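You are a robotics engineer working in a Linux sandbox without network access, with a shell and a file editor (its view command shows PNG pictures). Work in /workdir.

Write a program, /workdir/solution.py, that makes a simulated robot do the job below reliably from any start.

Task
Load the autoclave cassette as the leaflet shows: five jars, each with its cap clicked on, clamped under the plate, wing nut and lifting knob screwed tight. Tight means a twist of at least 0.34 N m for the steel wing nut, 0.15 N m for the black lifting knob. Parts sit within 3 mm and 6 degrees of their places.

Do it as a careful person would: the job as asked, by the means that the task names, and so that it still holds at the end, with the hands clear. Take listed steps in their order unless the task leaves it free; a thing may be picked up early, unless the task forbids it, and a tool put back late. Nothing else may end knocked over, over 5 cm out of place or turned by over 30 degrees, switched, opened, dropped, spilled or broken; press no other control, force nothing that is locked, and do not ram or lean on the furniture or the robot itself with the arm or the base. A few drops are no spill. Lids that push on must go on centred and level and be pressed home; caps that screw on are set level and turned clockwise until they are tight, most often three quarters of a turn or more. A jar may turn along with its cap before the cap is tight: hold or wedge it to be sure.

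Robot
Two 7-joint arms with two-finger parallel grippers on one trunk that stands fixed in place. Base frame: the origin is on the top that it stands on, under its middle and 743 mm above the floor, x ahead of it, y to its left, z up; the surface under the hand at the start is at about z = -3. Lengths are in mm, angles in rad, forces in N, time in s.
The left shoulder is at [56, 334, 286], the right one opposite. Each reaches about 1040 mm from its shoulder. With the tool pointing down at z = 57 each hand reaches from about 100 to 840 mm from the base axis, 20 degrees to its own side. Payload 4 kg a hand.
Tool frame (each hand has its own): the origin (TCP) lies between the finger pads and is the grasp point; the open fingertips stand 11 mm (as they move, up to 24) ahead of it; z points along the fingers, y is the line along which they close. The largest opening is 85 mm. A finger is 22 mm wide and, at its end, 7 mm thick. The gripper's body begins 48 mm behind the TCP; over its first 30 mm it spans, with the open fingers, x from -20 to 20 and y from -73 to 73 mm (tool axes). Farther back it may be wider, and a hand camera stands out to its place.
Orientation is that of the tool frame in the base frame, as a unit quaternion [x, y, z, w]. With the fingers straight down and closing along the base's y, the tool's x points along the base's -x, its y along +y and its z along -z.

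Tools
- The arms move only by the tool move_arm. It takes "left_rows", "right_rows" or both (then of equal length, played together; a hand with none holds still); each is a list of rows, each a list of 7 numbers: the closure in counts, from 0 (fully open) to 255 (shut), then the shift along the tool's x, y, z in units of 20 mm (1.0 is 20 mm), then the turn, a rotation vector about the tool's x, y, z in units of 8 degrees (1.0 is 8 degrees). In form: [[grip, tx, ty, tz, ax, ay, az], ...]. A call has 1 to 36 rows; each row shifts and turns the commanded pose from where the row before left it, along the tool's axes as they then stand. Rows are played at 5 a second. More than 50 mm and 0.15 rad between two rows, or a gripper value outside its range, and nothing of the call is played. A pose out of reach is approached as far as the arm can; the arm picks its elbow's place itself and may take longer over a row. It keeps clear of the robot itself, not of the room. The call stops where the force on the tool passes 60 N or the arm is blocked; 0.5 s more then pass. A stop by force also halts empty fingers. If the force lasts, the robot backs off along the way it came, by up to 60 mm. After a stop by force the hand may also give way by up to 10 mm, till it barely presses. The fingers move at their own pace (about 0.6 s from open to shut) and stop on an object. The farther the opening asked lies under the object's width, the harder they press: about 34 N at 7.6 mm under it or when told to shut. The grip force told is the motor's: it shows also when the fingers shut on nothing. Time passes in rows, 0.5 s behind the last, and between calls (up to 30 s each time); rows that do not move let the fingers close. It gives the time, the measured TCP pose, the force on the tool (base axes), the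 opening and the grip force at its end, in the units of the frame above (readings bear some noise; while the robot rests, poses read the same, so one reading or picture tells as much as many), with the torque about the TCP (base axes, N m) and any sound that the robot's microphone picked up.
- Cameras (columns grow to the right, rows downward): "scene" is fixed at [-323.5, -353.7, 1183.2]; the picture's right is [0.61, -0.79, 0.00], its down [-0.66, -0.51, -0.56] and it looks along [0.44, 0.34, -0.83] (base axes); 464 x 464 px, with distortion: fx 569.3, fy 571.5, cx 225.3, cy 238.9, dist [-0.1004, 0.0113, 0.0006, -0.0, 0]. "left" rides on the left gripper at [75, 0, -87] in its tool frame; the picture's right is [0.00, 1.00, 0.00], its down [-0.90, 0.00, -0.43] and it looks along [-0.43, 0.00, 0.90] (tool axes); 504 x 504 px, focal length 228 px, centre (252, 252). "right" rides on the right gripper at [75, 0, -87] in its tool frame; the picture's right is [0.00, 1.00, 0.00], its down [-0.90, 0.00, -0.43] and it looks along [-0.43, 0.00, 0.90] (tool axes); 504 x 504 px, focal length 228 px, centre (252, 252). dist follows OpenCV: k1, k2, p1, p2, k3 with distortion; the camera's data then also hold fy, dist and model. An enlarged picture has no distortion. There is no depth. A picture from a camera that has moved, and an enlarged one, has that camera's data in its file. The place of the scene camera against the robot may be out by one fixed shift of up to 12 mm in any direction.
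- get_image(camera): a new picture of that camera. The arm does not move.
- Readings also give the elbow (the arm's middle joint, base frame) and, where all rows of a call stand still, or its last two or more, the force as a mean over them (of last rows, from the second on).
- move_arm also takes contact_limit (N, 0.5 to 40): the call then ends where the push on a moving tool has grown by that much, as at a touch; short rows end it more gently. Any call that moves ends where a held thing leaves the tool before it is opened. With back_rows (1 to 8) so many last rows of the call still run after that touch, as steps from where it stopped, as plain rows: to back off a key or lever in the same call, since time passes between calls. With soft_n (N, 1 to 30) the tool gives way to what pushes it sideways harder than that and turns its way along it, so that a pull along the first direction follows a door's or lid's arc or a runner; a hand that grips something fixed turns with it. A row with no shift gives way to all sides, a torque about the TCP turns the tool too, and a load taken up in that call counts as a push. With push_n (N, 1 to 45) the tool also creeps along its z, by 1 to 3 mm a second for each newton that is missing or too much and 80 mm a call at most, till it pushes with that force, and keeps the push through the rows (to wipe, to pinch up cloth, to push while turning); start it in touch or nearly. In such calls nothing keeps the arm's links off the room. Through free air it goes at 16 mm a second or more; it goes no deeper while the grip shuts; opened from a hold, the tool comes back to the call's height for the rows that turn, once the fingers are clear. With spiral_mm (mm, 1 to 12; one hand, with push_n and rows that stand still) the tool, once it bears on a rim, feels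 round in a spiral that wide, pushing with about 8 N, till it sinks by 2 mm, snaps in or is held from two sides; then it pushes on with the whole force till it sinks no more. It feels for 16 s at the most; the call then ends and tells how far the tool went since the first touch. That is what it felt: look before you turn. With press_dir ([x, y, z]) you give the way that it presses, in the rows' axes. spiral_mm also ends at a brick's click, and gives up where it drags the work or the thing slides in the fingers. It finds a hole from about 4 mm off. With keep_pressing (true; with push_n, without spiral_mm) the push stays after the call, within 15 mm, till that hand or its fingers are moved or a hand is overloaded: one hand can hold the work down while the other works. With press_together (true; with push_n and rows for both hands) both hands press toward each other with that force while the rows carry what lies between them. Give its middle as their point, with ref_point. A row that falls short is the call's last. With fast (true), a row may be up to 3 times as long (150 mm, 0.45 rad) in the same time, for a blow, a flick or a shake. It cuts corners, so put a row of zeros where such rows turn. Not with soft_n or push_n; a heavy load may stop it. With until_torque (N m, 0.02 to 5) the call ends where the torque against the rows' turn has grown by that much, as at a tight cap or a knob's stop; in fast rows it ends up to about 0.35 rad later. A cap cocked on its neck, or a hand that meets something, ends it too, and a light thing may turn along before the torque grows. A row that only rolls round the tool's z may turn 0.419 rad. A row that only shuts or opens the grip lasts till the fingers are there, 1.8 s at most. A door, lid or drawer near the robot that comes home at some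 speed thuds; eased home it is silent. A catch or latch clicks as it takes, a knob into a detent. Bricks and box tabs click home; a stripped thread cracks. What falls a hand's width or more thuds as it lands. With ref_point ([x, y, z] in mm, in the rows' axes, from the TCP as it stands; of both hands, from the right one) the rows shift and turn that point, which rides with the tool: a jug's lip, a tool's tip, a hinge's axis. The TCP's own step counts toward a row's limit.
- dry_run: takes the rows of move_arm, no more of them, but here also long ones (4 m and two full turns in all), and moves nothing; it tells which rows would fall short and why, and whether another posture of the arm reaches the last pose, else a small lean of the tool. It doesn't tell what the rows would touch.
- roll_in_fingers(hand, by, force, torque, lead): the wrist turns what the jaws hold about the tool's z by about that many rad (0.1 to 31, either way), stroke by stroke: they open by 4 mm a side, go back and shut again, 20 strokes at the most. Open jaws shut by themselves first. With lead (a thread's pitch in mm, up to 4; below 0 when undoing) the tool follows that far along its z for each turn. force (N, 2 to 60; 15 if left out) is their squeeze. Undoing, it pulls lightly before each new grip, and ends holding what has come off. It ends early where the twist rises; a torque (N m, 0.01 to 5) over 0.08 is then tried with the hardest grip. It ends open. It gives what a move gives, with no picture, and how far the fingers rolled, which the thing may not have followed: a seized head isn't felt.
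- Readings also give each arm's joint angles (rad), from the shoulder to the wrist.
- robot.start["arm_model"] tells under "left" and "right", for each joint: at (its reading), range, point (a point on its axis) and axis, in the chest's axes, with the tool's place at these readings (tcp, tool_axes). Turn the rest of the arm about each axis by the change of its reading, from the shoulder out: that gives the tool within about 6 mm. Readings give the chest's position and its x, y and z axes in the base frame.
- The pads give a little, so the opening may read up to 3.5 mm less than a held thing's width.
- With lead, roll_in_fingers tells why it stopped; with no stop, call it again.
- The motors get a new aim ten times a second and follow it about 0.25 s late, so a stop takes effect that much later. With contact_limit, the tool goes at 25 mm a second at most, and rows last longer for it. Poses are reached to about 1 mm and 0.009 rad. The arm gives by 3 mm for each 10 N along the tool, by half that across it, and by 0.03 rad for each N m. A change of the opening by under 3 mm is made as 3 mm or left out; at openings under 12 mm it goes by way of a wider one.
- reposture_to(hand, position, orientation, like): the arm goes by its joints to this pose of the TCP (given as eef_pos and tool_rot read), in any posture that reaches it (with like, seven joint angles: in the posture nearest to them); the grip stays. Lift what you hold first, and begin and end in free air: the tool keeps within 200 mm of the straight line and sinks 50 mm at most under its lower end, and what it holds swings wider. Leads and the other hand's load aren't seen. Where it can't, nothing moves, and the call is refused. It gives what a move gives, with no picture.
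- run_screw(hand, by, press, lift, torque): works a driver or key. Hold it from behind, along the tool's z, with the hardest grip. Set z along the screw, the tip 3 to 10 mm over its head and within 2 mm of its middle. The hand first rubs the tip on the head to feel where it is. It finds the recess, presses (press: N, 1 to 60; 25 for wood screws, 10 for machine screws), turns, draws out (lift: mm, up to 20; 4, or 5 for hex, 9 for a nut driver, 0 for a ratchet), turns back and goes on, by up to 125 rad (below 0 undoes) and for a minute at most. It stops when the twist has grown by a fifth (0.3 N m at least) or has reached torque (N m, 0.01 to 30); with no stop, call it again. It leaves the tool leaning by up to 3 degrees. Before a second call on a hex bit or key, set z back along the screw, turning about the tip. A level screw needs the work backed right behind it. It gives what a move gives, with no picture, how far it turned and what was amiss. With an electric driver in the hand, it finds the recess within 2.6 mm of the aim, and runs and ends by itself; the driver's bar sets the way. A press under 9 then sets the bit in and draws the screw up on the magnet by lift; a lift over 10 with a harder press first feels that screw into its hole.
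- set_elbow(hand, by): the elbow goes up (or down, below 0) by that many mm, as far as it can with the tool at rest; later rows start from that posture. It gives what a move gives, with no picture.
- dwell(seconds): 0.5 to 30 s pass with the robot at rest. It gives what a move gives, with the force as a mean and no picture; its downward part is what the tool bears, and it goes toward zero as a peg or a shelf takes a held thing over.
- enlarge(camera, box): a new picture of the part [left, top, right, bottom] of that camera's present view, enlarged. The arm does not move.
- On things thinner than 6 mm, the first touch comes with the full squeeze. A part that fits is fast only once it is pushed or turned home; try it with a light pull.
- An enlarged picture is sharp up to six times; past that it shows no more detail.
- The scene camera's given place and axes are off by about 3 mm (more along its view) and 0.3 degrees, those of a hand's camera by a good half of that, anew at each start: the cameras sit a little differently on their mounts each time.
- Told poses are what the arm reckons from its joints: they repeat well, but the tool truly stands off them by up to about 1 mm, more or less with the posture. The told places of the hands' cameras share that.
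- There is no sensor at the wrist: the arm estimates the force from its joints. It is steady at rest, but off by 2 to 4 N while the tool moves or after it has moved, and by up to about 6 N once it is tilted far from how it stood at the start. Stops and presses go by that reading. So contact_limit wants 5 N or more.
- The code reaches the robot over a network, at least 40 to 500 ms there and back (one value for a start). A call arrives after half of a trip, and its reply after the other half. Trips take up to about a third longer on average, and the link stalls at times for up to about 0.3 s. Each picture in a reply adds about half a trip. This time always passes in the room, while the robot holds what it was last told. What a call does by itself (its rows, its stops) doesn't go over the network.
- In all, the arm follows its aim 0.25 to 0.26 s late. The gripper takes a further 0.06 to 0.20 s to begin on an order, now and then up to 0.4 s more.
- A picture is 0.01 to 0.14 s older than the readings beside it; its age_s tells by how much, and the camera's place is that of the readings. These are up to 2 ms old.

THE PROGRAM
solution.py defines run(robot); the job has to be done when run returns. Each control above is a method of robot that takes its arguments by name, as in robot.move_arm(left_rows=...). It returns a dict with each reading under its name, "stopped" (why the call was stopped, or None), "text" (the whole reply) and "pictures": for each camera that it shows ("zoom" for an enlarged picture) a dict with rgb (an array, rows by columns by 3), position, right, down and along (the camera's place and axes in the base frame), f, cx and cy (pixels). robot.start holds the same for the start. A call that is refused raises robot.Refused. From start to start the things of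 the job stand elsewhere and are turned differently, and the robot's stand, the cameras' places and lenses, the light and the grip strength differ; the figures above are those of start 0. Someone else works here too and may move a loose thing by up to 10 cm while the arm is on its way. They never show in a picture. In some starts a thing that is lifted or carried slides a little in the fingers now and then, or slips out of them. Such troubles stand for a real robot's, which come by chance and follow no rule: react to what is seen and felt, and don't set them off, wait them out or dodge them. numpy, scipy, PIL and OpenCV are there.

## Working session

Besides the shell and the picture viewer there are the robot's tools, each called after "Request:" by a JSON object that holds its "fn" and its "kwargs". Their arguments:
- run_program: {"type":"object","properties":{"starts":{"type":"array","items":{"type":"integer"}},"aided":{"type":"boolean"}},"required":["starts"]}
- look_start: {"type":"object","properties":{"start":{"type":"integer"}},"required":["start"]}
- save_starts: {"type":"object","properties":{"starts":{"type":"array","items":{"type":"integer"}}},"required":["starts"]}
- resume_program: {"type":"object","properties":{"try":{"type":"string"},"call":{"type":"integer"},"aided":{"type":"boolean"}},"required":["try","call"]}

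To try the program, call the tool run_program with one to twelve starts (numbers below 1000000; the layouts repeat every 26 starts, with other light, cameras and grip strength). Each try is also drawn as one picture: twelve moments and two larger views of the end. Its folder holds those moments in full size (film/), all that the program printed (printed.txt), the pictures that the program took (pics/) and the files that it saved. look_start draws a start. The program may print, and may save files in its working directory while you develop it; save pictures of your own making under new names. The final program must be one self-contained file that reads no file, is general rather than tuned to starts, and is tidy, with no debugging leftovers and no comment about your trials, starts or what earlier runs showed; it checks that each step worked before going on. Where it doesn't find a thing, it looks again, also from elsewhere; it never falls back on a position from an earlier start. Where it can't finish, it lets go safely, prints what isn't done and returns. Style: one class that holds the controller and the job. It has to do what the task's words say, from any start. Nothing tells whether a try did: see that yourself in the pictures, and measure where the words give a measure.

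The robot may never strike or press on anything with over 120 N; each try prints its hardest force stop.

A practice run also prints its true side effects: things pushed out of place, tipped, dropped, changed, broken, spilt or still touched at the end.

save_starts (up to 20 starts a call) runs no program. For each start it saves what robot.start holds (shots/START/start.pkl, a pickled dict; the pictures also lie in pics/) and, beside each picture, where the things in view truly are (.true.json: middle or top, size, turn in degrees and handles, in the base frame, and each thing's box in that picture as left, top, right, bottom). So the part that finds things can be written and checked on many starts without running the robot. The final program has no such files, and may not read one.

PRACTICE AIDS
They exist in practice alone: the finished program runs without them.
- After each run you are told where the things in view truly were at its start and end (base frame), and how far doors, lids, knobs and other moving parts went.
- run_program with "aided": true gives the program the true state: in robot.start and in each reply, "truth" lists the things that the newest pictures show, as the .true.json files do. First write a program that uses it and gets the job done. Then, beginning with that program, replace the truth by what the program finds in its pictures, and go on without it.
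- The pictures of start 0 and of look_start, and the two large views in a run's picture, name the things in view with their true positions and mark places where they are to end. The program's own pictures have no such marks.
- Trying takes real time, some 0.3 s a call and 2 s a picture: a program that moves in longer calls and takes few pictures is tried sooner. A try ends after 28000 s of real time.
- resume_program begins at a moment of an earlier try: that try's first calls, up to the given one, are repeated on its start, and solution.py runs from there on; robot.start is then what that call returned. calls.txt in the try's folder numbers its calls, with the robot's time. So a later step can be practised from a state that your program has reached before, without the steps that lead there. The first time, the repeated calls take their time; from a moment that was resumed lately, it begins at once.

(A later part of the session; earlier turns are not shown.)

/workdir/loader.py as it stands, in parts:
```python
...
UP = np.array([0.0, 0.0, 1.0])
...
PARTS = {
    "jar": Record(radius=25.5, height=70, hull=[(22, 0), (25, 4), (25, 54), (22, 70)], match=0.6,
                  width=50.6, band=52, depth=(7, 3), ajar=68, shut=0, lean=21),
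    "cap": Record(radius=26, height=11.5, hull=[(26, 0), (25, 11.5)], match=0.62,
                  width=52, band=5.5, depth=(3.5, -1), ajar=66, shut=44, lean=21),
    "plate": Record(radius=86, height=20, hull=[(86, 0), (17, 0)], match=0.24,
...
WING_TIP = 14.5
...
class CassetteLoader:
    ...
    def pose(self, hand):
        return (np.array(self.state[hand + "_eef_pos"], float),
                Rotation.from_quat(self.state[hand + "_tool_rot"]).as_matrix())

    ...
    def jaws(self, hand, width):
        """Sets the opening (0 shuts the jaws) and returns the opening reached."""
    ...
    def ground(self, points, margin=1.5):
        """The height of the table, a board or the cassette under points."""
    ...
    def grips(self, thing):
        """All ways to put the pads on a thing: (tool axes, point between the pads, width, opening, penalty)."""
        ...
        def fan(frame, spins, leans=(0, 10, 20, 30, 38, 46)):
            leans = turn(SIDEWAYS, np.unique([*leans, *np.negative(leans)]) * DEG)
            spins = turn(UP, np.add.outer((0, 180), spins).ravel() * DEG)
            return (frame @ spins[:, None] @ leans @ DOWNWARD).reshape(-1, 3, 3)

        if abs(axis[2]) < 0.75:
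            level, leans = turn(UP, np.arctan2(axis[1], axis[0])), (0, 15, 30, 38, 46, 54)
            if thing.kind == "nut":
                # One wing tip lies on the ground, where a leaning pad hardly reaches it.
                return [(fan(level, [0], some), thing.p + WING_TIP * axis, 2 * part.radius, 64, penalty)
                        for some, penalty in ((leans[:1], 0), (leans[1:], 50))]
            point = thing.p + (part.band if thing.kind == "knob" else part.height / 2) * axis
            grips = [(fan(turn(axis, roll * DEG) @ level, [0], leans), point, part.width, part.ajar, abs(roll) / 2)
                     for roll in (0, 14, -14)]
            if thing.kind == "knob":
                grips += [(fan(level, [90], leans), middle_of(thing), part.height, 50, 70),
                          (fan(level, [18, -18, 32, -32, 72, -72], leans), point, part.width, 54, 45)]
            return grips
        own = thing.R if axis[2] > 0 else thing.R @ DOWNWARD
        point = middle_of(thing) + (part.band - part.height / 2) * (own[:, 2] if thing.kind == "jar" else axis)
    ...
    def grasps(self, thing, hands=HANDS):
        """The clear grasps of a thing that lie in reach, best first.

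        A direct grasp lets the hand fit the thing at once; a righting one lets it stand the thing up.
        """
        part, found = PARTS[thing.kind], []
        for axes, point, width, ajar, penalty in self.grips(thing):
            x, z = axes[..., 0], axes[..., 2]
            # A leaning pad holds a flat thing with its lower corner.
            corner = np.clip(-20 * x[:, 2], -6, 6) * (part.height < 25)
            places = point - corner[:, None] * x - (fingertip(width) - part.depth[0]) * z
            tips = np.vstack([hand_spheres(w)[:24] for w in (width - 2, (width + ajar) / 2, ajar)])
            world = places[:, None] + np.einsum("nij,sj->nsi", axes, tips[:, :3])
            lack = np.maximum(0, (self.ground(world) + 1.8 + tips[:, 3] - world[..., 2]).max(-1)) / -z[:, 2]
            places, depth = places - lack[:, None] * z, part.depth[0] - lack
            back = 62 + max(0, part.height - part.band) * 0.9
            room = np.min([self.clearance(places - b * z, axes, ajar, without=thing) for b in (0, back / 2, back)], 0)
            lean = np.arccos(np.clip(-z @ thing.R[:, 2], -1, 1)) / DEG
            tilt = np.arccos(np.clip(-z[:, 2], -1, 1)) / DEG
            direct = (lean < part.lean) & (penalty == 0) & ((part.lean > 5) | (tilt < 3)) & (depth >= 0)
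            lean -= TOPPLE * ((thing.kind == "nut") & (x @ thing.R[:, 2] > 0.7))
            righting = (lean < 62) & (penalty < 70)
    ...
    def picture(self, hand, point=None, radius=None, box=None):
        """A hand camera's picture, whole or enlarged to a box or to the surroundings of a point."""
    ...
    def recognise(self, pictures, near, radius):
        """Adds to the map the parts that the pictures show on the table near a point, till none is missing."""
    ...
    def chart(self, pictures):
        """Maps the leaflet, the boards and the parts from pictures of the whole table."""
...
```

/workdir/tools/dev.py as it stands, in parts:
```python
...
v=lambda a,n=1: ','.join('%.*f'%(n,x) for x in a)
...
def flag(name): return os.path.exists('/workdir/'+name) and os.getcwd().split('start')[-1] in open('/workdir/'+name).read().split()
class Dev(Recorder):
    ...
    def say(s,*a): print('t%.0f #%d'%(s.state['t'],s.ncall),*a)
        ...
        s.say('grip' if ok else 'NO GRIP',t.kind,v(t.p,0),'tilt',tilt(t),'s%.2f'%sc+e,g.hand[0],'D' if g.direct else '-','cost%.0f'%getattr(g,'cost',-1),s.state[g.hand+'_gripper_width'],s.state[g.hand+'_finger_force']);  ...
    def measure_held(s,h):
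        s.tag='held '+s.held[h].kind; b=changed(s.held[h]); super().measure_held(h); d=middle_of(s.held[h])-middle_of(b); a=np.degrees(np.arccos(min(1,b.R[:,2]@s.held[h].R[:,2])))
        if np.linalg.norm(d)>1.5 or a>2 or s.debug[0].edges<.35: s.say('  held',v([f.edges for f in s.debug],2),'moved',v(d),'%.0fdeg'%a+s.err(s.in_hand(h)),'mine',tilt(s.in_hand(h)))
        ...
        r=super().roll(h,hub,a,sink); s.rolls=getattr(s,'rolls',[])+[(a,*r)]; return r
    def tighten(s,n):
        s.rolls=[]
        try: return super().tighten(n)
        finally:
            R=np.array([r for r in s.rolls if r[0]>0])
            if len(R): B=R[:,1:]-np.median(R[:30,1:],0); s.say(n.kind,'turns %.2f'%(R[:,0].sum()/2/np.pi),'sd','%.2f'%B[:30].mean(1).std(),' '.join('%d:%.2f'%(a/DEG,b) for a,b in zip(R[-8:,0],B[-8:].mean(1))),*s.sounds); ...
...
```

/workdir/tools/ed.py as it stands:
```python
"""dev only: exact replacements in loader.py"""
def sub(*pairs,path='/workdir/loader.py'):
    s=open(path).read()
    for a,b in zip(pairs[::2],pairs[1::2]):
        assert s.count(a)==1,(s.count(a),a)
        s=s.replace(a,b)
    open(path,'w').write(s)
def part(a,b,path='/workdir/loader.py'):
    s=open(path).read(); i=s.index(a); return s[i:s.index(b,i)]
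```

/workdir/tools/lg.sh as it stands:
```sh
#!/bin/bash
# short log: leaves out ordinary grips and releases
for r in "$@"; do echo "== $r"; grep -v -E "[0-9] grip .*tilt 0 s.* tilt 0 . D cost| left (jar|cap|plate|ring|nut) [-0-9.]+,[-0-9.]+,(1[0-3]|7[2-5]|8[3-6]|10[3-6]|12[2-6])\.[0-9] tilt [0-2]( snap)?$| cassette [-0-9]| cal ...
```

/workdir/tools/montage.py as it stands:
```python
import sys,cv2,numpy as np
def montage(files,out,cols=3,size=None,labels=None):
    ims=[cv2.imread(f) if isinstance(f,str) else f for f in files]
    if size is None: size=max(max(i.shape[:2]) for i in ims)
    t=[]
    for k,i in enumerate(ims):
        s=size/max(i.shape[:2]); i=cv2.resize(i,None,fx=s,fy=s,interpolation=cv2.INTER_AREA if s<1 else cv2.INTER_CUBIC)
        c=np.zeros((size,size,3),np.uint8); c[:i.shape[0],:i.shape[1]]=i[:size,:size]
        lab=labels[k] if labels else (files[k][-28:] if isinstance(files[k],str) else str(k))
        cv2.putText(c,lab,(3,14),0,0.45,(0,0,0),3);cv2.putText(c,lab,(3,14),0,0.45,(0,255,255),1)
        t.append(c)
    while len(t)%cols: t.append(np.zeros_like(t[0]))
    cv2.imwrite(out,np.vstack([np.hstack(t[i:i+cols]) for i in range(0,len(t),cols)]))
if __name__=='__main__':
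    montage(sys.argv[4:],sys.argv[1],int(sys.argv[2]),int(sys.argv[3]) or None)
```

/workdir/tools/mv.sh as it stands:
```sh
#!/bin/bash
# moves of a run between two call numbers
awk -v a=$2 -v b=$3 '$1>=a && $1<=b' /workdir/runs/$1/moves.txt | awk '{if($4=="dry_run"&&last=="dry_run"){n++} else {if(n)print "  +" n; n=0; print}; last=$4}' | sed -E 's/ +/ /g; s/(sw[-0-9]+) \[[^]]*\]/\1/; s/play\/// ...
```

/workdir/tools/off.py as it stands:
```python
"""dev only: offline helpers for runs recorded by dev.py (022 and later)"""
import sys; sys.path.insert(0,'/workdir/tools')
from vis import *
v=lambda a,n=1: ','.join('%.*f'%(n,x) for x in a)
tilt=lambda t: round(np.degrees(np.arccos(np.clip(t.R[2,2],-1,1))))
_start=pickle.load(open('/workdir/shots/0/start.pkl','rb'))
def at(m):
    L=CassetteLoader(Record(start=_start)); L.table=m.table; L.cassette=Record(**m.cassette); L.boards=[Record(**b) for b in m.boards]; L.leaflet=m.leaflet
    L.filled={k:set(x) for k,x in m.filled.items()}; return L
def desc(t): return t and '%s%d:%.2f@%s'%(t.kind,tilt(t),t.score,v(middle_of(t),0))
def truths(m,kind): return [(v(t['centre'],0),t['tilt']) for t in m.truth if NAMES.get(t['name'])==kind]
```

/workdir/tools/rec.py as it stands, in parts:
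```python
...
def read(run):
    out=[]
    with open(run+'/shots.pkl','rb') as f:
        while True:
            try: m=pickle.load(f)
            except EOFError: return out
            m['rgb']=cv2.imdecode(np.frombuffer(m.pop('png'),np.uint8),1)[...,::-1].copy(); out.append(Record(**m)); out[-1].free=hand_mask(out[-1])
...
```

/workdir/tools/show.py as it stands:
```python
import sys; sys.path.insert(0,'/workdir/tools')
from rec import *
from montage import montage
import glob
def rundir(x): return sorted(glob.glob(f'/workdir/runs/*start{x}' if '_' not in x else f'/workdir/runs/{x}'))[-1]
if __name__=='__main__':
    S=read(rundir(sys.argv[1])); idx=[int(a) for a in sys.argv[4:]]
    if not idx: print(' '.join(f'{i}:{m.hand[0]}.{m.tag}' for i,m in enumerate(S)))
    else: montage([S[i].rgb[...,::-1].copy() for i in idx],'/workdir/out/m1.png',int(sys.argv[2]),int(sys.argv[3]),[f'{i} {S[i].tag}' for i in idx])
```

```bash
cd /workdir && python - <<'E'
s=open('tools/off.py').read()
s=s.replace("L.leaflet=m.leaflet\n","L.leaflet=m.leaflet; L.sill=m.leaflet and Record(p=m.leaflet.p-m.leaflet.R@(250,840,0),R=m.leaflet.R)\n")
open('tools/off.py','w').write(s)
E
W=200 N=40 tools/lg.sh 031_start67; python tools/show.py 031_start67 0 0 | tr ' ' '\n' | awk -F: '{if($2!=l){printf "%s ",$0}; l=$2}' | cut -c 700-
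```

```text
== 031_start67
t101 #86 chart 0.71 sill 0.88 0.68,0.89 c13:1.23 c13:1.18 k88:0.65 n:0.60 p:0.77 r:1.33 missing []
t350 #262 grip cap 174,213,-1T14 s1.23 err 0.4,-0.1,0.1T14 r D cost3 51.6 34.7
t380 #284 grip cap 141,23,-8T8 s1.03 err 0.9,-0.2,-0.8T0 r D cost6 51.6 34.8
t385 #289   held 0.73,0.65,0.65,0.82,0.78,0.65 moved -0.4,0.3,0.3 7deg err -0.0,-0.7,-1.3T8 mine 7
t416 #318 grip cap 203,322,-1T14 s1.12 err -0.2,0.4,0.4T13 r D cost9 52.0 35.6
t456 #359   held 0.57,0.56,0.60,0.60,0.55,0.52 moved 0.6,0.3,4.5 0deg err 0.6,0.4,1.3T0 mine 0
the nut has slipped out of the fingers
t530 #409 NO PICK nut 198,-254,-8
t547 #422 AROUND 198,-254,102 k88:0.65 missing ['nut']
t547 #422 SEARCH
t598 #486 chart 0.74 sill 0.76 0.95,0.88 k88:0.63 n87:0.43 missing []
t657 #506 grip nut 205,-265,1T89 s0.48 err 0.1,-1.0,0.2T90 r - cost84 51.1 35.7
t671 #515   left nut 379.9,-285.0,16.9T90
t690 #530 NO GRIP nut 380,-284,8T90 s0.51 err -0.4,0.6,-0.8T90 r - cost46 66.8 0.0
t692 #531 NO PICK nut 380,-284,8
t699 #540 AROUND 383,-295,9 k88:0.82 missing ['nut']
t699 #540 SEARCH
t750 #605 chart 0.75 sill 0.91 0.94,0.90 k89:0.73 missing ['nut']
t750 #605 SEARCH
t827 #671 chart 0.76 sill 0.84 0.95,0.89 k87:0.80 missing ['nut']
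t827 #671 SEARCH
t900 #736 chart 0.66 sill 0.87 0.94,0.90 k92:0.75 n89:0.42 missing []
t944 #753 NO GRIP nut 377,-286,7T91 s0.47 err -0.4,0.3,-2.0T90 r - cost53 66.0 0.1
t946 #754 NO PICK nut 377,-286,7
t952 #763 AROUND 379,-298,10 k88:0.79 missing ['nut']
t952 #763 SEARCH
t997 #822 chart 0.70 sill 0.89 0.95,0.89 k88:0.71 n8:0.38 missing []
t1038 #828 NO PICK nut 369,-292,-1
t1049 #839 AROUND 370,-293,9 k88:0.81 missing ['nut']
t1049 #839 SEARCH
t1100 #903 chart 0.67 sill 0.77 0.94,0.91 k93:0.63 missing ['nut']
t1100 #903 SEARCH
stopped, because not in sight: nut; not fitted: 1 x nut, 1 x knob
end 1135.4 real 1772 cpu 272 mem 199
cap 75:r.cassette cap 76:r.held cap 77:r.cassette cap 78:r.pick cap 79:r.pick cap 80:r.pick cap 81:r.held cap 82:r.cassette cap 83:r.pick plate 84:r.pick plate 85:r.pick plate 86:r.held plate 87:r.cassette plate 88:l.pick ring 89:l.pick ring 90:l.pick ring 91:l.held ring 92:l.cassette ring 93:l.pick nut 94:l.pick nut 95:l.pick nut 96:r.around 100:r.search 124:l.search 140:r.pick nut 141:r.pick nut 142:r.pick nut 143:r.held nut 144:r.pick nut 145:r.pick nut 146:r.pick nut 147:r.around 151:r.search 175:l.search 191:r.search 215:l.search 231:r.search 255:l.search 271:r.pick nut 272:r.pick nut 273:r.pick nut 274:r.around 278:r.search 298:l.search 314:l.pick nut 315:l.pick nut 316:r.around 320:r.search 344:l.search 
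```

```bash
cd /workdir && cat > /tmp/t1.py <<'E'
import sys; sys.path.insert(0,'/workdir/tools')
from off import *
import time
S=read(rundir('031_start67'))
for a,b,pt in ((96,100,(198,-254,0)),(147,151,(383,-295,0)),(274,278,(379,-298,0)),(316,320,(370,-293,0)),(100,140,None),(151,191,None),(191,231,None),(278,314,None),(320,len(S),None)):
    L=at(S[a]); P=S[a:b]; t0=time.time()
    T=[truths(m,'nut') for m in P if truths(m,'nut')][:1]
    if pt: 
        L.filled['knob']={0}; L.recognise(P,np.array(pt,float),260)
    else: L.chart(P)
    print(a,T,[desc(t) for t in L.things],'%.0fs'%(time.time()-t0),flush=True)
E
python /tmp/t1.py
```

```text
96 [[('206,-274,1', 90)]] ['nut89:0.40@206,-275,1'] 14s
147 [[('379,-297,9', 90)]] ['nut87:0.38@379,-298,10'] 12s
274 [[('370,-299,9', 128)]] ['nut126:0.51@370,-300,9'] 1s
316 [[('370,-299,9', 128)]] ['nut127:0.53@370,-299,9'] 1s
100 [[('206,-274,1', 90)]] ['knob88:0.63@366,-423,14', 'nut87:0.50@207,-275,1'] 32s
151 [[('379,-297,9', 90)]] ['knob89:0.73@365,-423,14', 'nut89:0.42@379,-298,11'] 31s
191 [[('379,-297,9', 90)]] ['knob87:0.80@365,-423,13', 'nut86:0.38@379,-298,11'] 32s
278 [[('370,-299,9', 128)]] ['knob88:0.71@365,-423,15', 'nut127:0.50@370,-299,9'] 5s
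320 [[('370,-299,9', 128)]] ['knob93:0.63@366,-423,14', 'nut125:0.48@370,-300,9'] 33s
```

```bash
cd /workdir && cp loader.py /tmp/loader_v7.py && echo /workdir/runs/031_start67/states/0409_nut.pkl > resume.txt && sed -n 405,412p runs/031_start67/calls.txt | cut -c1-150
```

```text
405 520.8 s move_arm
406 522.3 s move_arm
407 523.8 s move_arm
408 524.7 s move_arm
409 529.5 s move_arm
410 529.7 s dry_run
411 532.3 s move_arm
412 535.0 s set_elbow
```

Request:
{"fn": "resume_program", "kwargs": {"try": "031_start67", "call": 409, "aided": true}}

```text
start 67: the program ran to its end; ended at 1537 s after 711 calls; force stops 0; side effects: none; picture: runs/032_start67/film.png
truly, at the start (base frame, mm): steel cassette base middle [367.0, -53.0, 64.0], turned -79.0 degrees; squash paste jar middle [411.0, 314.0, 36.0], turned -79.0 degrees; squash paste jar middle [368.0, 211.0, 36.0], turned 91.0 degrees; squash paste jar middle [546.0, -38.0, 28.0], turned -27.0 degrees; squash paste jar middle [236.0, 74.0, 36.0], turned -16.0 degrees; squash paste jar middle [377.0, 412.0, 28.0], turned 50.0 degrees; clamping plate middle [462.0, -293.0, 11.0], turned -77.0 degrees; red buffer ring middle [182.0, -182.0, -1.0], turned 67.0 degrees; gold press-on cap middle [311.0, 103.0, 6.0], turned -174.0 degrees; gold press-on cap middle [203.0, 323.0, 4.0], turned -102.0 degrees; gold press-on cap middle [141.0, 23.0, -2.0], turned -86.0 degrees; gold press-on cap middle [459.0, 155.0, 6.0], turned 35.0 degrees; steel wing nut middle [198.0, -253.0, 3.0], turned 42.0 degrees; black lifting knob middle [368.0, -425.0, 15.0], turned 77.0 degrees; cassette parts board middle [413.0, -304.0, -3.0], turned -77.0 degrees; cassette leaflet middle [597.0, 295.0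, 125.0], turned -79.0 degrees
truly, at the end (base frame, mm): steel cassette base middle [365.0, -55.0, 64.0], turned -79.0 degrees; squash paste jar middle [407.0, -11.0, 39.0], turned -161.0 degrees; squash paste jar middle [337.0, -2.0, 39.0], turned 120.0 degrees; squash paste jar middle [419.0, -79.0, 40.0], turned -54.0 degrees; squash paste jar middle [358.0, -113.0, 39.0], turned -3.0 degrees; squash paste jar middle [307.0, -65.0, 39.0], turned 61.0 degrees; clamping plate middle [365.0, -54.0, 88.0], turned -51.0 degrees; red buffer ring middle [365.0, -54.0, 104.0], turned 91.0 degrees; gold press-on cap middle [337.0, -2.0, 72.0], turned 136.0 degrees; steel wing nut middle [365.0, -55.0, 120.0], turned -41.0 degrees; black lifting knob middle [365.0, -55.0, 145.0], turned 168.0 degrees; pink balsam middle [549.0, -635.0, 229.0], turned 101.0 degrees
truly, parts that move: radio volume knob turns from 0 (shut) to 270 (open) degrees: 0 at the start, 0 to 0 on the way, 0 at the end
```

```bash
cd /workdir && W=200 N=60 tools/lg.sh 032_start67
```

```text
== 032_start67
t549 #423 AROUND 198,-254,102 k88:0.65 n90:0.39 missing []
t593 #441 NO GRIP nut 206,-264,0T90 s0.59 err 0.7,-0.7,-0.6T90 l - cost39 64.0 0.0
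t596 #442 NO PICK nut 206,-264,0
t614 #455 AROUND 206,-275,2 k88:0.65 n90:0.37 missing []
t656 #473 NO GRIP nut 200,-268,0T90 s0.63 err 1.0,-0.8,-0.7T90 l - cost79 64.0 0.0
t657 #474 NO PICK nut 200,-268,0
t670 #486 AROUND 199,-279,2 k88:0.65 n89:0.35 missing []
t716 #505 NO GRIP nut 196,-273,0T90 s0.63 err 0.4,-1.1,-0.7T90 l - cost119 64.3 0.1
t716 #506 NO PICK nut 196,-273,0
t730 #518 AROUND 193,-283,3 k88:0.65 n127:0.53 missing []
t755 #546 grip nut 192,-288,6T128 s0.73 err 0.7,-0.4,-1.1T128 l - cost135 52.0 35.3
t773 #556   left nut 374.8,261.8,16.6T90
t795 #572 NO GRIP nut 373,262,8T90 s0.61 err 0.1,-0.8,-0.8T90 l - cost47 63.6 0.0
t797 #573 NO PICK nut 373,262,8
t804 #582 AROUND 372,252,9 k88:0.65 n90:0.47 missing []
t849 #599 NO GRIP nut 370,263,9T90 s0.61 err 0.0,-0.4,-0.4T90 r - cost71 64.3 0.0
t851 #600 NO PICK nut 370,263,9
t862 #611 AROUND 367,252,8 k88:0.65 n90:0.47 missing []
t897 #625 grip nut 366,264,8T90 s0.62 err 0.6,-0.8,-0.5T90 l - cost82 49.6 33.2
t898 #626   caught? 10.0 16.4 True
t902 #628   left nut 368.3,262.5,22.7T90
t902 #628 NO PICK nut 366,264,8
t909 #637 AROUND 363,253,9 k88:0.65 n91:0.48 missing []
t926 #650 grip nut 363,263,8T90 s0.62 err 0.2,-0.4,-0.5T90 l - cost82 49.9 32.8
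t927 #651   caught? 10.0 16.4 True
t930 #653   left nut 365.3,261.4,23.7T90
t930 #653 NO PICK nut 363,263,8
t938 #662 AROUND 358,253,8 k88:0.65 n92:0.48 missing []
t954 #675 grip nut 361,263,8T90 s0.61 err 0.7,0.7,-0.9T90 l - cost85 49.9 33.2
t955 #676   caught? 10.0 15.9 True
t958 #678   left nut 363.5,261.5,23.3T90
t958 #678 NO PICK nut 361,263,8
t966 #687 AROUND 356,254,9 k88:0.65 n92:0.55 missing []
t984 #700 grip nut 360,262,8T90 s0.61 err -0.0,0.1,-0.7T90 l - cost87 50.9 35.5
t999 #709   left nut 329.8,152.1,7.7T0
t1045 #741 steady right True 1,-81,113 [2.0, -1.2, 27.0]
t1232 #875 nut turns 6.32 sd 0.05 25:0.15 22:-0.05 22:0.38 8:0.41 8:0.52 8:0.42 8:0.65 8:0.64
t1248 #888 grip knob 379,-412,13T89 s1.13 err -0.3,-0.8,-1.7T90 r - cost72 26.8 35.8
t1260 #896   left knob 389.7,-280.6,20.8T90
t1279 #910 grip knob 390,-280,13T90 s1.08 err 0.7,0.6,-1.1T90 r - cost51 26.8 34.9
t1298 #921   left knob 427.2,-379.6,8.1T0
t1341 #949   left knob 366.1,-54.0,140.8T0
t1530 #1115 knob turns 4.87 sd 0.04 3:0.03 3:0.07 3:0.18 3:0.14 3:0.14 3:0.30 3:0.17 3:0.82
the cassette is loaded
end 1537.4 real 2112 cpu 108 mem 152
```

```bash
cd /workdir && cut -c1-170 runs/032_start67/stops.txt | head -30; python tools/show.py 032_start67 0 0 | tr ' ' '\n' | awk -F: '{if($2!=l){printf "%s ",$0}; l=$2}' | sed 's/ nut//g' | cut -c 1-900
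```

```text
  t596 l ['play', 'shift', 'rise'] [206.8, -279.0, 124.4] [-0.8, 0.2, -0.6]   ['left hand out of reach, approached as far as the arm can']
  t657 l ['play', 'shift', 'rise'] [199.1, -282.5, 95.2] [-0.1, -0.9, -1.1]   ['left hand out of reach, approached as far as the arm can']
  t716 l ['play', 'shift', 'rise'] [191.8, -286.9, 92.1] [-0.4, 0.7, -1.3]   ['left hand out of reach, approached as far as the arm can']
  t771 l ['play', 'lower', 'set_down'] [374.2, 259.1, 24.5] [-1.3, 2.3, 3.1] stopped in row 14 (left hand):  
  t898 l ['play', 'lower', 'caught'] [361.4, 243.3, 32.6] [7.1, -3.9, 14.1] stopped in row 2 (left hand):   
  t927 l ['play', 'lower', 'caught'] [355.9, 243.3, 33.3] [7.4, -5.0, 15.3] stopped in row 2 (left hand):   
  t955 l ['play', 'lower', 'caught'] [352.2, 244.1, 33.2] [6.2, -5.5, 15.4] stopped in row 3 (left hand):   
  t996 l ['play', 'lower', 'set_down'] [340.5, 163.4, 25.2] [-0.2, 1.6, 1.2] stopped in row 15 (left hand):  
  t1027 l ['play', 'lower', 'sink'] [368.0, -52.9, 142.7] [0.0, -0.6, 0.3] stopped in row 4 (left hand):   
  t1043 r ['play', 'lower', 'steady'] [367.8, -136.2, 105.5] [2.4, 1.4, 0.7] stopped in row 11 (right hand)  
  t1258 r ['play', 'lower', 'set_down'] [379.0, -298.2, 29.5] [-0.4, 0.7, -1.4] stopped in row 15 (right hand)  
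  t1295 r ['play', 'lower', 'set_down'] [423.6, -366.2, 38.9] [-1.5, 1.0, -0.7] stopped in row 15 (right hand)  
  t1332 r ['play', 'lower', 'sink'] [366.9, -53.1, 173.6] [2.6, 0.6, -0.9] stopped in row 9 (right hand):  
  t1338 r ['play', 'lower', 'caught'] [366.3, -54.0, 172.7] [-0.3, 0.0, 0.4] stopped in row 4 (right hand):  
0:r.around 4:l.pick 5:l.pick 6:l.pick 7:r.around 11:l.pick 12:l.pick 13:l.pick 14:r.around 18:l.pick 19:l.pick 20:l.pick 21:r.around 25:l.pick 26:l.pick 27:l.pick 28:l.held 29:l.pick 30:l.pick 31:l.pick 32:l.around 36:r.pick 37:r.pick 38:r.pick 39:l.around 43:l.pick 44:l.pick 45:l.pick 46:l.around 50:l.pick 51:l.pick 52:l.pick 53:l.around 57:l.pick 58:l.pick 59:l.pick 60:l.around 64:l.pick 65:l.pick 66:l.pick 67:l.held 68:l.pick 69:l.pick 70:l.pick 71:l.held 72:l.cassette 73:r.pick knob 74:r.pick knob 75:r.pick knob 76:r.held knob 77:r.pick knob 78:r.pick knob 79:r.pick knob 80:r.held knob 81:r.pick knob 82:r.pick knob 83:r.pick knob 84:r.held knob 85:r.cassette knob 
```

```bash
cd /workdir && python tools/show.py 032_start67 4 300 4 6 27 28 29 31 38 45 64 66 67 68; W=190 tools/mv.sh 032_start67 436 442;  W=190 tools/mv.sh 032_start67 566 573; W=190 tools/mv.sh 032_start67 620 628
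```

```text
436 t583.4 l 3 follow/travel [ 206.9 -278.1 90.7] tilt0 d636 b-76 roll-7 sw18 [1.1, 0.9, -0.3, 1.0, 0.3, 1.1, -0.0]
437 t587.5 l 17 lower/grip [ 206.9 -278.6 15.5] tilt0 d628 b-76 roll-7 sw18 [1.1, 1.0, -0.3, 1.0, 0.3, 1.0, -0.0]
438 t589.2 l 1 jaws/grip [ 207.5 -281.5 24.2] tilt1 d629 b-76 roll-7 sw18 [1.1, 1.0, -0.3, 1.0, 0.3, 1.0, -0.0]
439 t590.1 l 1 jaws/grip [ 207.5 -281.5 24.2] tilt1 d629 b-76 roll-7 sw18 [1.1, 1.0, -0.3, 1.0, 0.3, 1.0, -0.0]
440 t591.8 l 1 jaws/grip [ 207.4 -281.2 24.1] tilt1 d629 b-76 roll-8 sw18 [1.1, 1.0, -0.3, 1.0, 0.3, 1.0, -0.0]
441 t592.9 l 2 grip/grip [ 206.3 -278.4 90.9] tilt0 d636 b-76 roll-7 sw18 [1.1, 0.9, -0.3, 1.0, 0.3, 1.1, -0.0]
442 t596.4 l 7 shift/rise [ 206.8 -279. 124.4] tilt0 d644 b-76 roll-7 sw82 [0.9, 1.3, -1.5, 0.9, 1.3, 1.6, -0.4]
567 t785.3 l 3 follow/travel [368.9 248.2 97.9] tilt0 d342 b-15 roll-90 sw22 [-0.3, 0.5, -0.7, 2.1, 0.5, 0.6, 0.9]
568 t789.4 l 17 lower/grip [369.2 248. 23.6] tilt0 d324 b-15 roll-90 sw19 [-0.1, 0.6, -0.5, 2.2, 0.8, 0.4, 0.7]
569 t791.5 l 1 jaws/grip [373.2 246.2 31.5] tilt0 d330 b-15 roll-90 sw20 [-0.1, 0.6, -0.5, 2.2, 0.8, 0.4, 0.7]
570 t792.4 l 1 jaws/grip [373.2 246.2 31.5] tilt0 d330 b-15 roll-90 sw20 [-0.1, 0.6, -0.5, 2.2, 0.8, 0.4, 0.7]
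571 t794.1 l 1 jaws/grip [373.3 246.5 31.5] tilt0 d330 b-15 roll-90 sw20 [-0.1, 0.6, -0.5, 2.2, 0.8, 0.4, 0.7]
572 t795.2 l 2 grip/grip [369.2 248.4 97.8] tilt0 d341 b-15 roll-90 sw22 [-0.3, 0.5, -0.7, 2.2, 0.5, 0.6, 0.9]
573 t797.2 l 7 shift/rise [369.2 247.7 202.2] tilt0 d391 b-15 roll-90 sw18 [-0.5, 0.3, -0.9, 2.0, 0.3, 0.9, 1.2]
622 t890.7 l 3 follow/travel [343.7 202.7 83.8] tilt38 d379 b-55 roll-55 sw15 [0.6, 0.7, -0.3, 2.0, 0.8, 1.0, 0.1]
623 t894.7 l 17 lower/grip [359.3 245.7 24.7] tilt38 d353 b-48 roll-61 sw13 [0.6, 0.8, -0.2, 2.1, 1.0, 0.9, 0.0]
624 t896.3 l 1 jaws/grip [359.2 245. 26.3] tilt38 d354 b-49 roll-61 sw13 [0.6, 0.8, -0.2, 2.1, 1.0, 0.9, 0.0]
625 t897.2 l 1 jaws/grip [359.3 245. 26.3] tilt38 d354 b-49 roll-61 sw13 [0.6, 0.8, -0.2, 2.1, 1.0, 0.9, 0.0]
626 t898.3 l 4 lower/caught [361.4 243.3 32.6] tilt38 d357 b-48 roll-62 sw13 [0.6, 0.8, -0.2, 2.1, 1.0, 0.9, 0.0]
627 t900.4 l 1 jaws/release [361.1 241.5 33.6] tilt38 d358 b-49 roll-62 sw13 [0.6, 0.8, -0.2, 2.1, 1.0, 0.9, 0.1]
628 t901.6 l 3 shift/release [345.8 210.5 74.9] tilt38 d372 b-53 roll-57 sw15 [0.6, 0.7, -0.3, 2.1, 0.8, 1.0, 0.1]
```

View /workdir/out/m1.png

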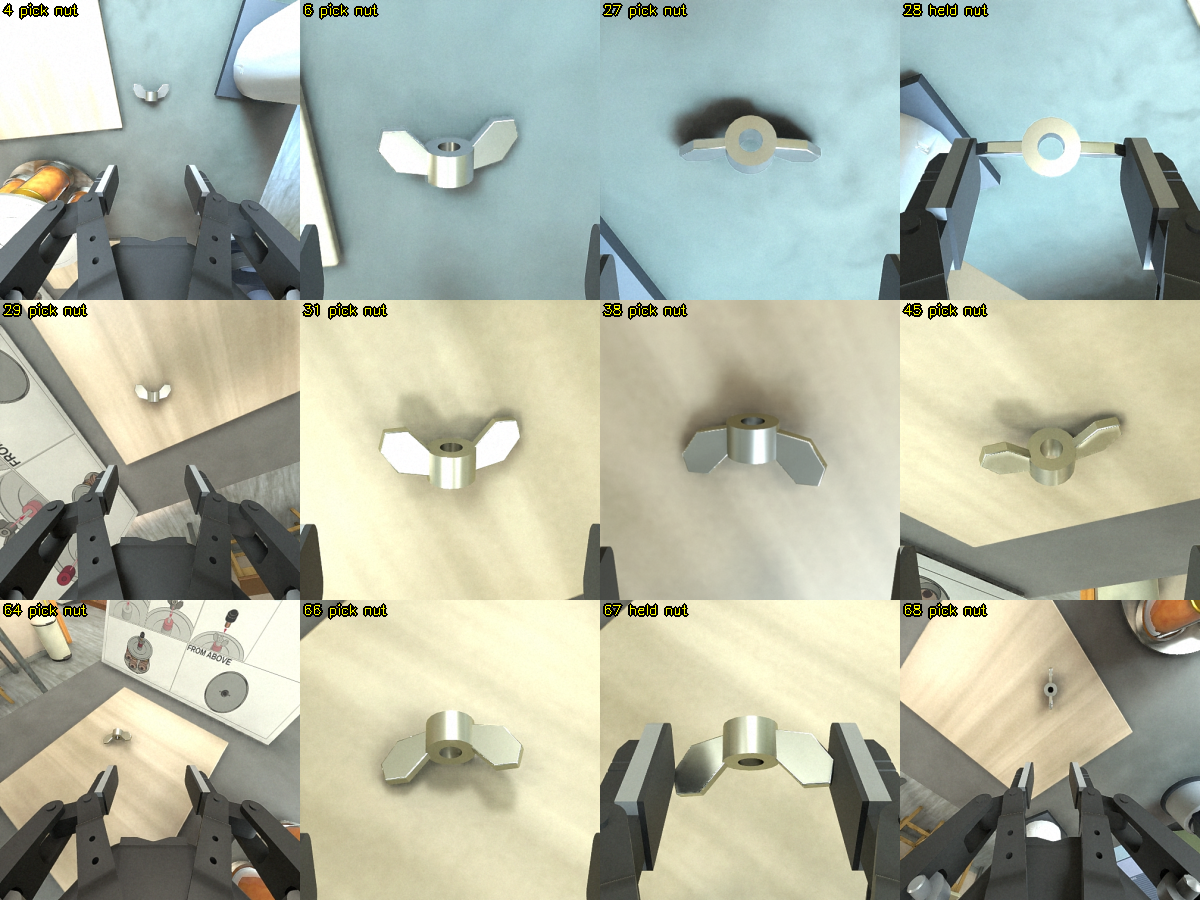

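```bash
cd /workdir && python - <<'E'
import sys; sys.path.insert(0,'tools')
from ed import *
sub('''        part, found = PARTS[thing.kind], []
        for axes, point, width, ajar, penalty in self.grips(thing):''','''        part, found = PARTS[thing.kind], []
        gap = -0.6 if thing.kind == "nut" and abs(thing.R[2, 2]) < 0.3 else 1.8  # under the fingertips
        for axes, point, width, ajar, penalty in self.grips(thing):''',
'self.ground(world) + 1.8 + tips','self.ground(world) + gap + tips')
s=open('tools/dev.py').read()
s=s.replace("    def tighten(s,n):\n","    def tighten(s,n):\n        if flag('NOSCREW'): raise KeyError('noscrew')\n")
open('tools/dev.py','w').write(s)
E
echo 67 > NOSCREW
```

```text
(no output)
```

Request:
{"fn": "resume_program", "kwargs": {"try": "031_start67", "call": 409, "aided": true}}

```text
start 67: the program ran to its end; ended at 935 s after 286 calls; force stops 0; side effects: none; picture: runs/033_start67/film.png
truly, at the start (base frame, mm): steel cassette base middle [367.0, -53.0, 64.0], turned -79.0 degrees; squash paste jar middle [411.0, 314.0, 36.0], turned -79.0 degrees; squash paste jar middle [368.0, 211.0, 36.0], turned 91.0 degrees; squash paste jar middle [546.0, -38.0, 28.0], turned -27.0 degrees; squash paste jar middle [236.0, 74.0, 36.0], turned -16.0 degrees; squash paste jar middle [377.0, 412.0, 28.0], turned 50.0 degrees; clamping plate middle [462.0, -293.0, 11.0], turned -77.0 degrees; red buffer ring middle [182.0, -182.0, -1.0], turned 67.0 degrees; gold press-on cap middle [311.0, 103.0, 6.0], turned -174.0 degrees; gold press-on cap middle [203.0, 323.0, 4.0], turned -102.0 degrees; gold press-on cap middle [141.0, 23.0, -2.0], turned -86.0 degrees; gold press-on cap middle [459.0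, 155.0, 6.0], turned 35.0 degrees; steel wing nut middle [198.0, -253.0, 3.0], turned 42.0 degrees; black lifting knob middle [368.0, -425.0, 15.0], turned 77.0 degrees; cassette parts board middle [413.0, -304.0, -3.0], turned -77.0 degrees; cassette leaflet middle [597.0, 295.0, 125.0], turned -79.0 degrees
truly, at the end (base frame, mm): steel cassette base middle [367.0, -53.0, 64.0], turned -79.0 degrees; squash paste jar middle [409.0, -10.0, 40.0], turned -162.0 degrees; squash paste jar middle [339.0, 0.0, 40.0], turned 120.0 degrees; squash paste jar middle [422.0, -79.0, 40.0], turned -54.0 degrees; squash paste jar middle [359.0, -113.0, 40.0], turned -3.0 degrees; squash paste jar middle [309.0, -64.0, 40.0], turned 61.0 degrees; clamping plate middle [367.0, -54.0, 88.0], turned -51.0 degrees; red buffer ring middle [367.0, -54.0, 104.0], turned 90.0 degrees; gold press-on cap middle [339.0, 0.0, 72.0], turned 135.0 degrees; steel wing nut middle [367.0, -53.0, 128.0], turned 42.0 degrees; black lifting knob middle [366.0, -422.0, 15.0], turned 129.0 degrees; cassette parts board middle [413.0, -304.0, -3.0], turned -77.0 degrees; paste jar board middle [329.0, 212.0, -3.0], turned -79.0 degrees; cassette leaflet middle [597.0, 295.0, 125.0], turned -79.0 degrees; pink balsam middle [549.0, -635.0, 229.0], turned 101.0 degrees
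truly, parts that move: radio volume knob turns from 0 (shut) to 270 (open) degrees: 0 at the start, 0 to 0 on the way, 0 at the end; radio tuning knob turns from 0 (shut) to 270 (open) degrees: 0 at the start, 0 to 0 on the way, 0 at the end; brown parcel carton back bottom flap turns from 90 (shut) to 0 (open) degrees: 0 at the start, 0 to 0 on the way, 0 at the end; brown parcel carton left wall turns from 90 (shut) to 0 (open) degrees: 2 at the start, 2 to 2 on the way, 2 at the end; brown parcel carton left bottom flap turns from 90 (shut) to 0 (open) degrees: 0 at the start, 0 to 0 on the way, 0 at the end
```

```bash
cd /workdir && W=200 N=30 tools/lg.sh 033_start67
```

```text
== 033_start67
t549 #423 AROUND 198,-254,102 k88:0.65 n89:0.38 missing []
t590 #441 NO GRIP nut 206,-264,0T90 s0.63 err 0.7,-0.4,-0.9T90 l - cost38 64.0 0.1
t593 #442 NO PICK nut 206,-264,0
t611 #455 AROUND 206,-275,2 k88:0.65 n91:0.37 missing []
t655 #473 NO GRIP nut 203,-269,1T90 s0.62 err 0.1,-0.4,-0.1T90 l - cost79 63.6 0.0
t656 #474 NO PICK nut 203,-269,1
t675 #489 AROUND 202,-280,2 k88:0.65 n127:0.54 missing []
t703 #517 grip nut 199,-284,7T128 s0.72 err 0.5,0.0,-0.4T128 l - cost83 52.0 35.9
t721 #528   left nut 198.2,-3.6,10.9T90
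t748 #547 NO GRIP nut 196,-3,-0T91 s0.62 err -0.5,-0.7,-1.2T90 r - cost44 64.0 0.0
t750 #548 NO PICK nut 196,-3,-0
t755 #556 AROUND 201,7,3 k88:0.65 n94:0.55 missing []
t770 #568 grip nut 201,4,1T91 s0.68 err -0.1,-0.1,0.1T90 r - cost80 51.1 35.8
the nut has slipped out of the fingers
t799 #591 AROUND 235,213,48 k88:0.65 n89:0.55 missing []
t825 #609 NO GRIP nut 215,247,9T90 s0.63 err 0.1,-0.5,-0.4T90 r - cost70 64.0 0.0
t827 #610 NO PICK nut 215,247,9
t838 #621 AROUND 213,235,9 k88:0.65 n90:0.55 missing []
t857 #635 NO GRIP nut 220,246,9T90 s0.63 err -0.2,-0.2,0.0T90 l - cost79 64.8 0.1
t859 #636 NO PICK nut 220,246,9
t866 #645 AROUND 219,235,9 k88:0.65 n89:0.53 missing []
t884 #658 grip nut 223,247,8T90 s0.62 err -0.1,0.2,-0.9T90 l - cost97 51.1 35.7
t898 #667   left nut 334.7,155.1,11.9T32
Traceback (most recent call last):
  File "/workdir/loader.py", line 1561, in load
    if not any(self.fit(self.due()) for _ in range(16)):
           ~~~^^^^^^^^^^^^^^^^^^^^^^^^^^^^^^^^^^^^^^^^^
  File "/workdir/loader.py", line 1561, in <genexpr>
    if not any(self.fit(self.due()) for _ in range(16)):
               ~~~~~~~~^^^^^^^^^^^^
```

```bash
cd /workdir && python - <<'E'
s=open('tools/dev.py').read()
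s=s.replace("    def measure_held(s,h):\n","""    def jaws(s,h,w):
        if flag('STEP') and w==0 and inspect.stack()[1].function=='grip' and s.opening[h]==64:
            for x in (58,54,51,47.5,44,40):
                r=super().jaws(h,x); s.tag='step'; p,R=s.pose(h); s.picture(h,p+15*R[:,2],45); s.say('step',x,r,v(p),s.state[h+'_finger_force'],s.state[h+'_wrist_force'])
            raise KeyError('step')
        return super().jaws(h,w)
    def measure_held(s,h):
""")
open('tools/dev.py','w').write(s)
E
echo 67 > STEP
```

```text
(no output)
```

Request:
{"fn": "resume_program", "kwargs": {"try": "031_start67", "call": 409}}

```text
start 67: the program ran to its end; ended at 595 s after 41 calls; force stops 0; side effects: ac nut is still touched; picture: runs/034_start67/film.png
truly, at the start (base frame, mm): steel cassette base middle [367.0, -53.0, 64.0], turned -79.0 degrees; squash paste jar middle [411.0, 314.0, 36.0], turned -79.0 degrees; squash paste jar middle [368.0, 211.0, 36.0], turned 91.0 degrees; squash paste jar middle [546.0, -38.0, 28.0], turned -27.0 degrees; squash paste jar middle [236.0, 74.0, 36.0], turned -16.0 degrees; squash paste jar middle [377.0, 412.0, 28.0], turned 50.0 degrees; clamping plate middle [462.0, -293.0, 11.0], turned -77.0 degrees; red buffer ring middle [182.0, -182.0, -1.0], turned 67.0 degrees; gold press-on cap middle [311.0, 103.0, 6.0], turned -174.0 degrees; gold press-on cap middle [203.0, 323.0, 4.0], turned -102.0 degrees; gold press-on cap middle [141.0, 23.0, -2.0], turned -86.0 degrees; gold press-on cap middle [459.0, 155.0, 6.0], turned 35.0 degrees; steel wing nut middle [198.0, -253.0, 3.0], turned 42.0 degrees; black lifting knob middle [368.0, -425.0, 15.0], turned 77.0 degrees; cassette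 parts board middle [413.0, -304.0, -3.0], turned -77.0 degrees; cassette leaflet middle [597.0, 295.0, 125.0], turned -79.0 degrees
truly, at the end (base frame, mm): steel cassette base middle [367.0, -53.0, 64.0], turned -79.0 degrees; squash paste jar middle [409.0, -10.0, 40.0], turned -162.0 degrees; squash paste jar middle [339.0, 0.0, 40.0], turned 120.0 degrees; squash paste jar middle [422.0, -79.0, 40.0], turned -54.0 degrees; squash paste jar middle [359.0, -113.0, 40.0], turned -3.0 degrees; squash paste jar middle [309.0, -64.0, 40.0], turned 61.0 degrees; clamping plate middle [367.0, -54.0, 88.0], turned -51.0 degrees; red buffer ring middle [367.0, -54.0, 104.0], turned 90.0 degrees; gold press-on cap middle [339.0, 0.0, 72.0], turned 135.0 degrees; gold press-on cap middle [359.0, -113.0, 72.0], turned -61.0 degrees; steel wing nut middle [202.0, -276.0, 2.0], turned 4.0 degrees; black lifting knob middle [366.0, -422.0, 15.0], turned 129.0 degrees; cassette parts board middle [413.0, -304.0, -3.0], turned -77.0 degrees; radio volume knob middle [244.0, -658.0, 198.0], turned to 0.0 degrees (shut 0.0, open 270.0); radio tuning knob middle [198.0, -667.0, 198.0], turned to 0.0 degrees (shut 0.0, open 270.0); pink balsam middle [549.0, -635.0, 229.0], turned 101.0 degrees
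truly, parts that move: radio volume knob turns from 0 (shut) to 270 (open) degrees: 0 at the start, 0 to 0 on the way, 0 at the end; radio tuning knob turns from 0 (shut) to 270 (open) degrees: 0 at the start, 0 to 0 on the way, 0 at the end
```

```bash
cd /workdir && W=200 N=8 tools/lg.sh 034_start67; python tools/show.py 034_start67 3 330 -6 -5 -4 -3 -2 -1
```

```text
== 034_start67
t549 #423 AROUND 198,-254,102 k88:0.65 n89:0.38 missing []
t587 #439 step 58 58.3 206.6,-278.7,16.7 0.1 [0.0, -0.7, -0.2]
t588 #441 step 54 54.4 206.6,-278.7,16.6 0.1 [-0.1, -0.7, -0.1]
t589 #443 step 51 51.6 206.6,-278.7,16.6 0.1 [-0.2, -0.7, -0.3]
t591 #445 step 47.5 47.5 206.8,-278.6,17.3 0.0 [0.5, 0.4, 2.9]
t593 #448 step 44 41.5 207.3,-279.7,19.6 6.2 [-0.1, 0.9, 5.0]
t595 #450 step 40 38.9 207.8,-279.7,20.8 7.3 [-0.1, 1.0, 6.1]
Traceback (most recent call last):
```

View /workdir/out/m1.png

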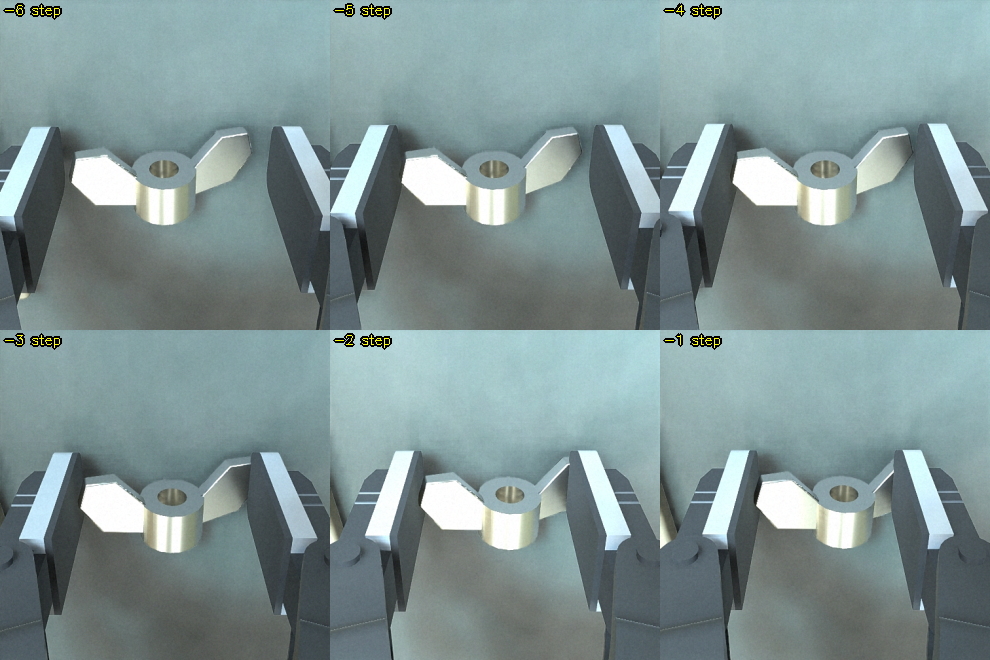

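```bash
cd /workdir && rm STEP && python - <<'E'
import sys; sys.path.insert(0,'tools')
from ed import *
sub('gap = -0.6 if thing.kind == "nut" and abs(thing.R[2, 2]) < 0.3 else 1.8','gap = 0.0 if thing.kind == "nut" and thing.R[2, 2] < 0.75 else 1.8',
part('                # One wing tip lies on the ground','            point = thing.p + (part.band if'),
'''                # The pads take it by its wing tips, one of which lies on the ground.
                point = thing.p + WING_TIP * axis - 0.6 * part.radius * abs(thing.R[2, 0]) * UP
                return [(fan(level, [0], some), point, 2 * part.radius, 64, penalty)
                        for some, penalty in ((leans[:1], 0), (leans[1:], 20))]
''')
E
```

```text
(no output)
```

Request:
{"fn": "resume_program", "kwargs": {"try": "031_start67", "call": 409, "aided": true}}

```text
start 67: the program ran to its end; ended at 641 s after 64 calls; force stops 0; side effects: none; picture: runs/035_start67/film.png
truly, at the start (base frame, mm): steel cassette base middle [367.0, -53.0, 64.0], turned -79.0 degrees; squash paste jar middle [411.0, 314.0, 36.0], turned -79.0 degrees; squash paste jar middle [368.0, 211.0, 36.0], turned 91.0 degrees; squash paste jar middle [546.0, -38.0, 28.0], turned -27.0 degrees; squash paste jar middle [236.0, 74.0, 36.0], turned -16.0 degrees; squash paste jar middle [377.0, 412.0, 28.0], turned 50.0 degrees; clamping plate middle [462.0, -293.0, 11.0], turned -77.0 degrees; red buffer ring middle [182.0, -182.0, -1.0], turned 67.0 degrees; gold press-on cap middle [311.0, 103.0, 6.0], turned -174.0 degrees; gold press-on cap middle [203.0, 323.0, 4.0], turned -102.0 degrees; gold press-on cap middle [141.0, 23.0, -2.0], turned -86.0 degrees; gold press-on cap middle [459.0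, 155.0, 6.0], turned 35.0 degrees; steel wing nut middle [198.0, -253.0, 3.0], turned 42.0 degrees; black lifting knob middle [368.0, -425.0, 15.0], turned 77.0 degrees; cassette parts board middle [413.0, -304.0, -3.0], turned -77.0 degrees; cassette leaflet middle [597.0, 295.0, 125.0], turned -79.0 degrees
truly, at the end (base frame, mm): steel cassette base middle [367.0, -53.0, 64.0], turned -79.0 degrees; squash paste jar middle [409.0, -10.0, 40.0], turned -162.0 degrees; squash paste jar middle [339.0, 0.0, 40.0], turned 120.0 degrees; squash paste jar middle [422.0, -79.0, 40.0], turned -54.0 degrees; squash paste jar middle [359.0, -113.0, 40.0], turned -3.0 degrees; squash paste jar middle [309.0, -64.0, 40.0], turned 61.0 degrees; clamping plate middle [367.0, -54.0, 88.0], turned -51.0 degrees; red buffer ring middle [367.0, -54.0, 104.0], turned 90.0 degrees; gold press-on cap middle [339.0, 0.0, 72.0], turned 135.0 degrees; gold press-on cap middle [309.0, -64.0, 72.0], turned -111.0 degrees; steel wing nut middle [367.0, -53.0, 128.0], turned -144.0 degrees; black lifting knob middle [366.0, -422.0, 15.0], turned 129.0 degrees; cassette parts board middle [413.0, -304.0, -3.0], turned -77.0 degrees; paste jar board middle [328.0, 212.0, -3.0], turned -79.0 degrees; cassette leaflet middle [597.0, 295.0, 125.0], turned -79.0 degrees; pink balsam middle [549.0, -635.0, 229.0], turned 101.0 degrees
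truly, parts that move: radio volume knob turns from 0 (shut) to 270 (open) degrees: 0 at the start, 0 to 0 on the way, 0 at the end; radio tuning knob turns from 0 (shut) to 270 (open) degrees: 0 at the start, 0 to 0 on the way, 0 at the end
```

```bash
cd /workdir && W=200 N=24 tools/lg.sh 035_start67 | grep -v -E '^ +(File|~|if|self|re)'
```

```text
== 035_start67
t550 #423 AROUND 198,-254,102 k88:0.65 n89:0.36 missing []
t589 #439 grip nut 205,-264,0T90 s0.61 err 0.7,-0.5,-0.9T90 l - cost41 51.1 35.6
t606 #448   left nut 259.3,-163.8,5.1T32
Traceback (most recent call last):
KeyError: 'noscrew'
end 641.4 real 141 cpu 20 mem 151
```

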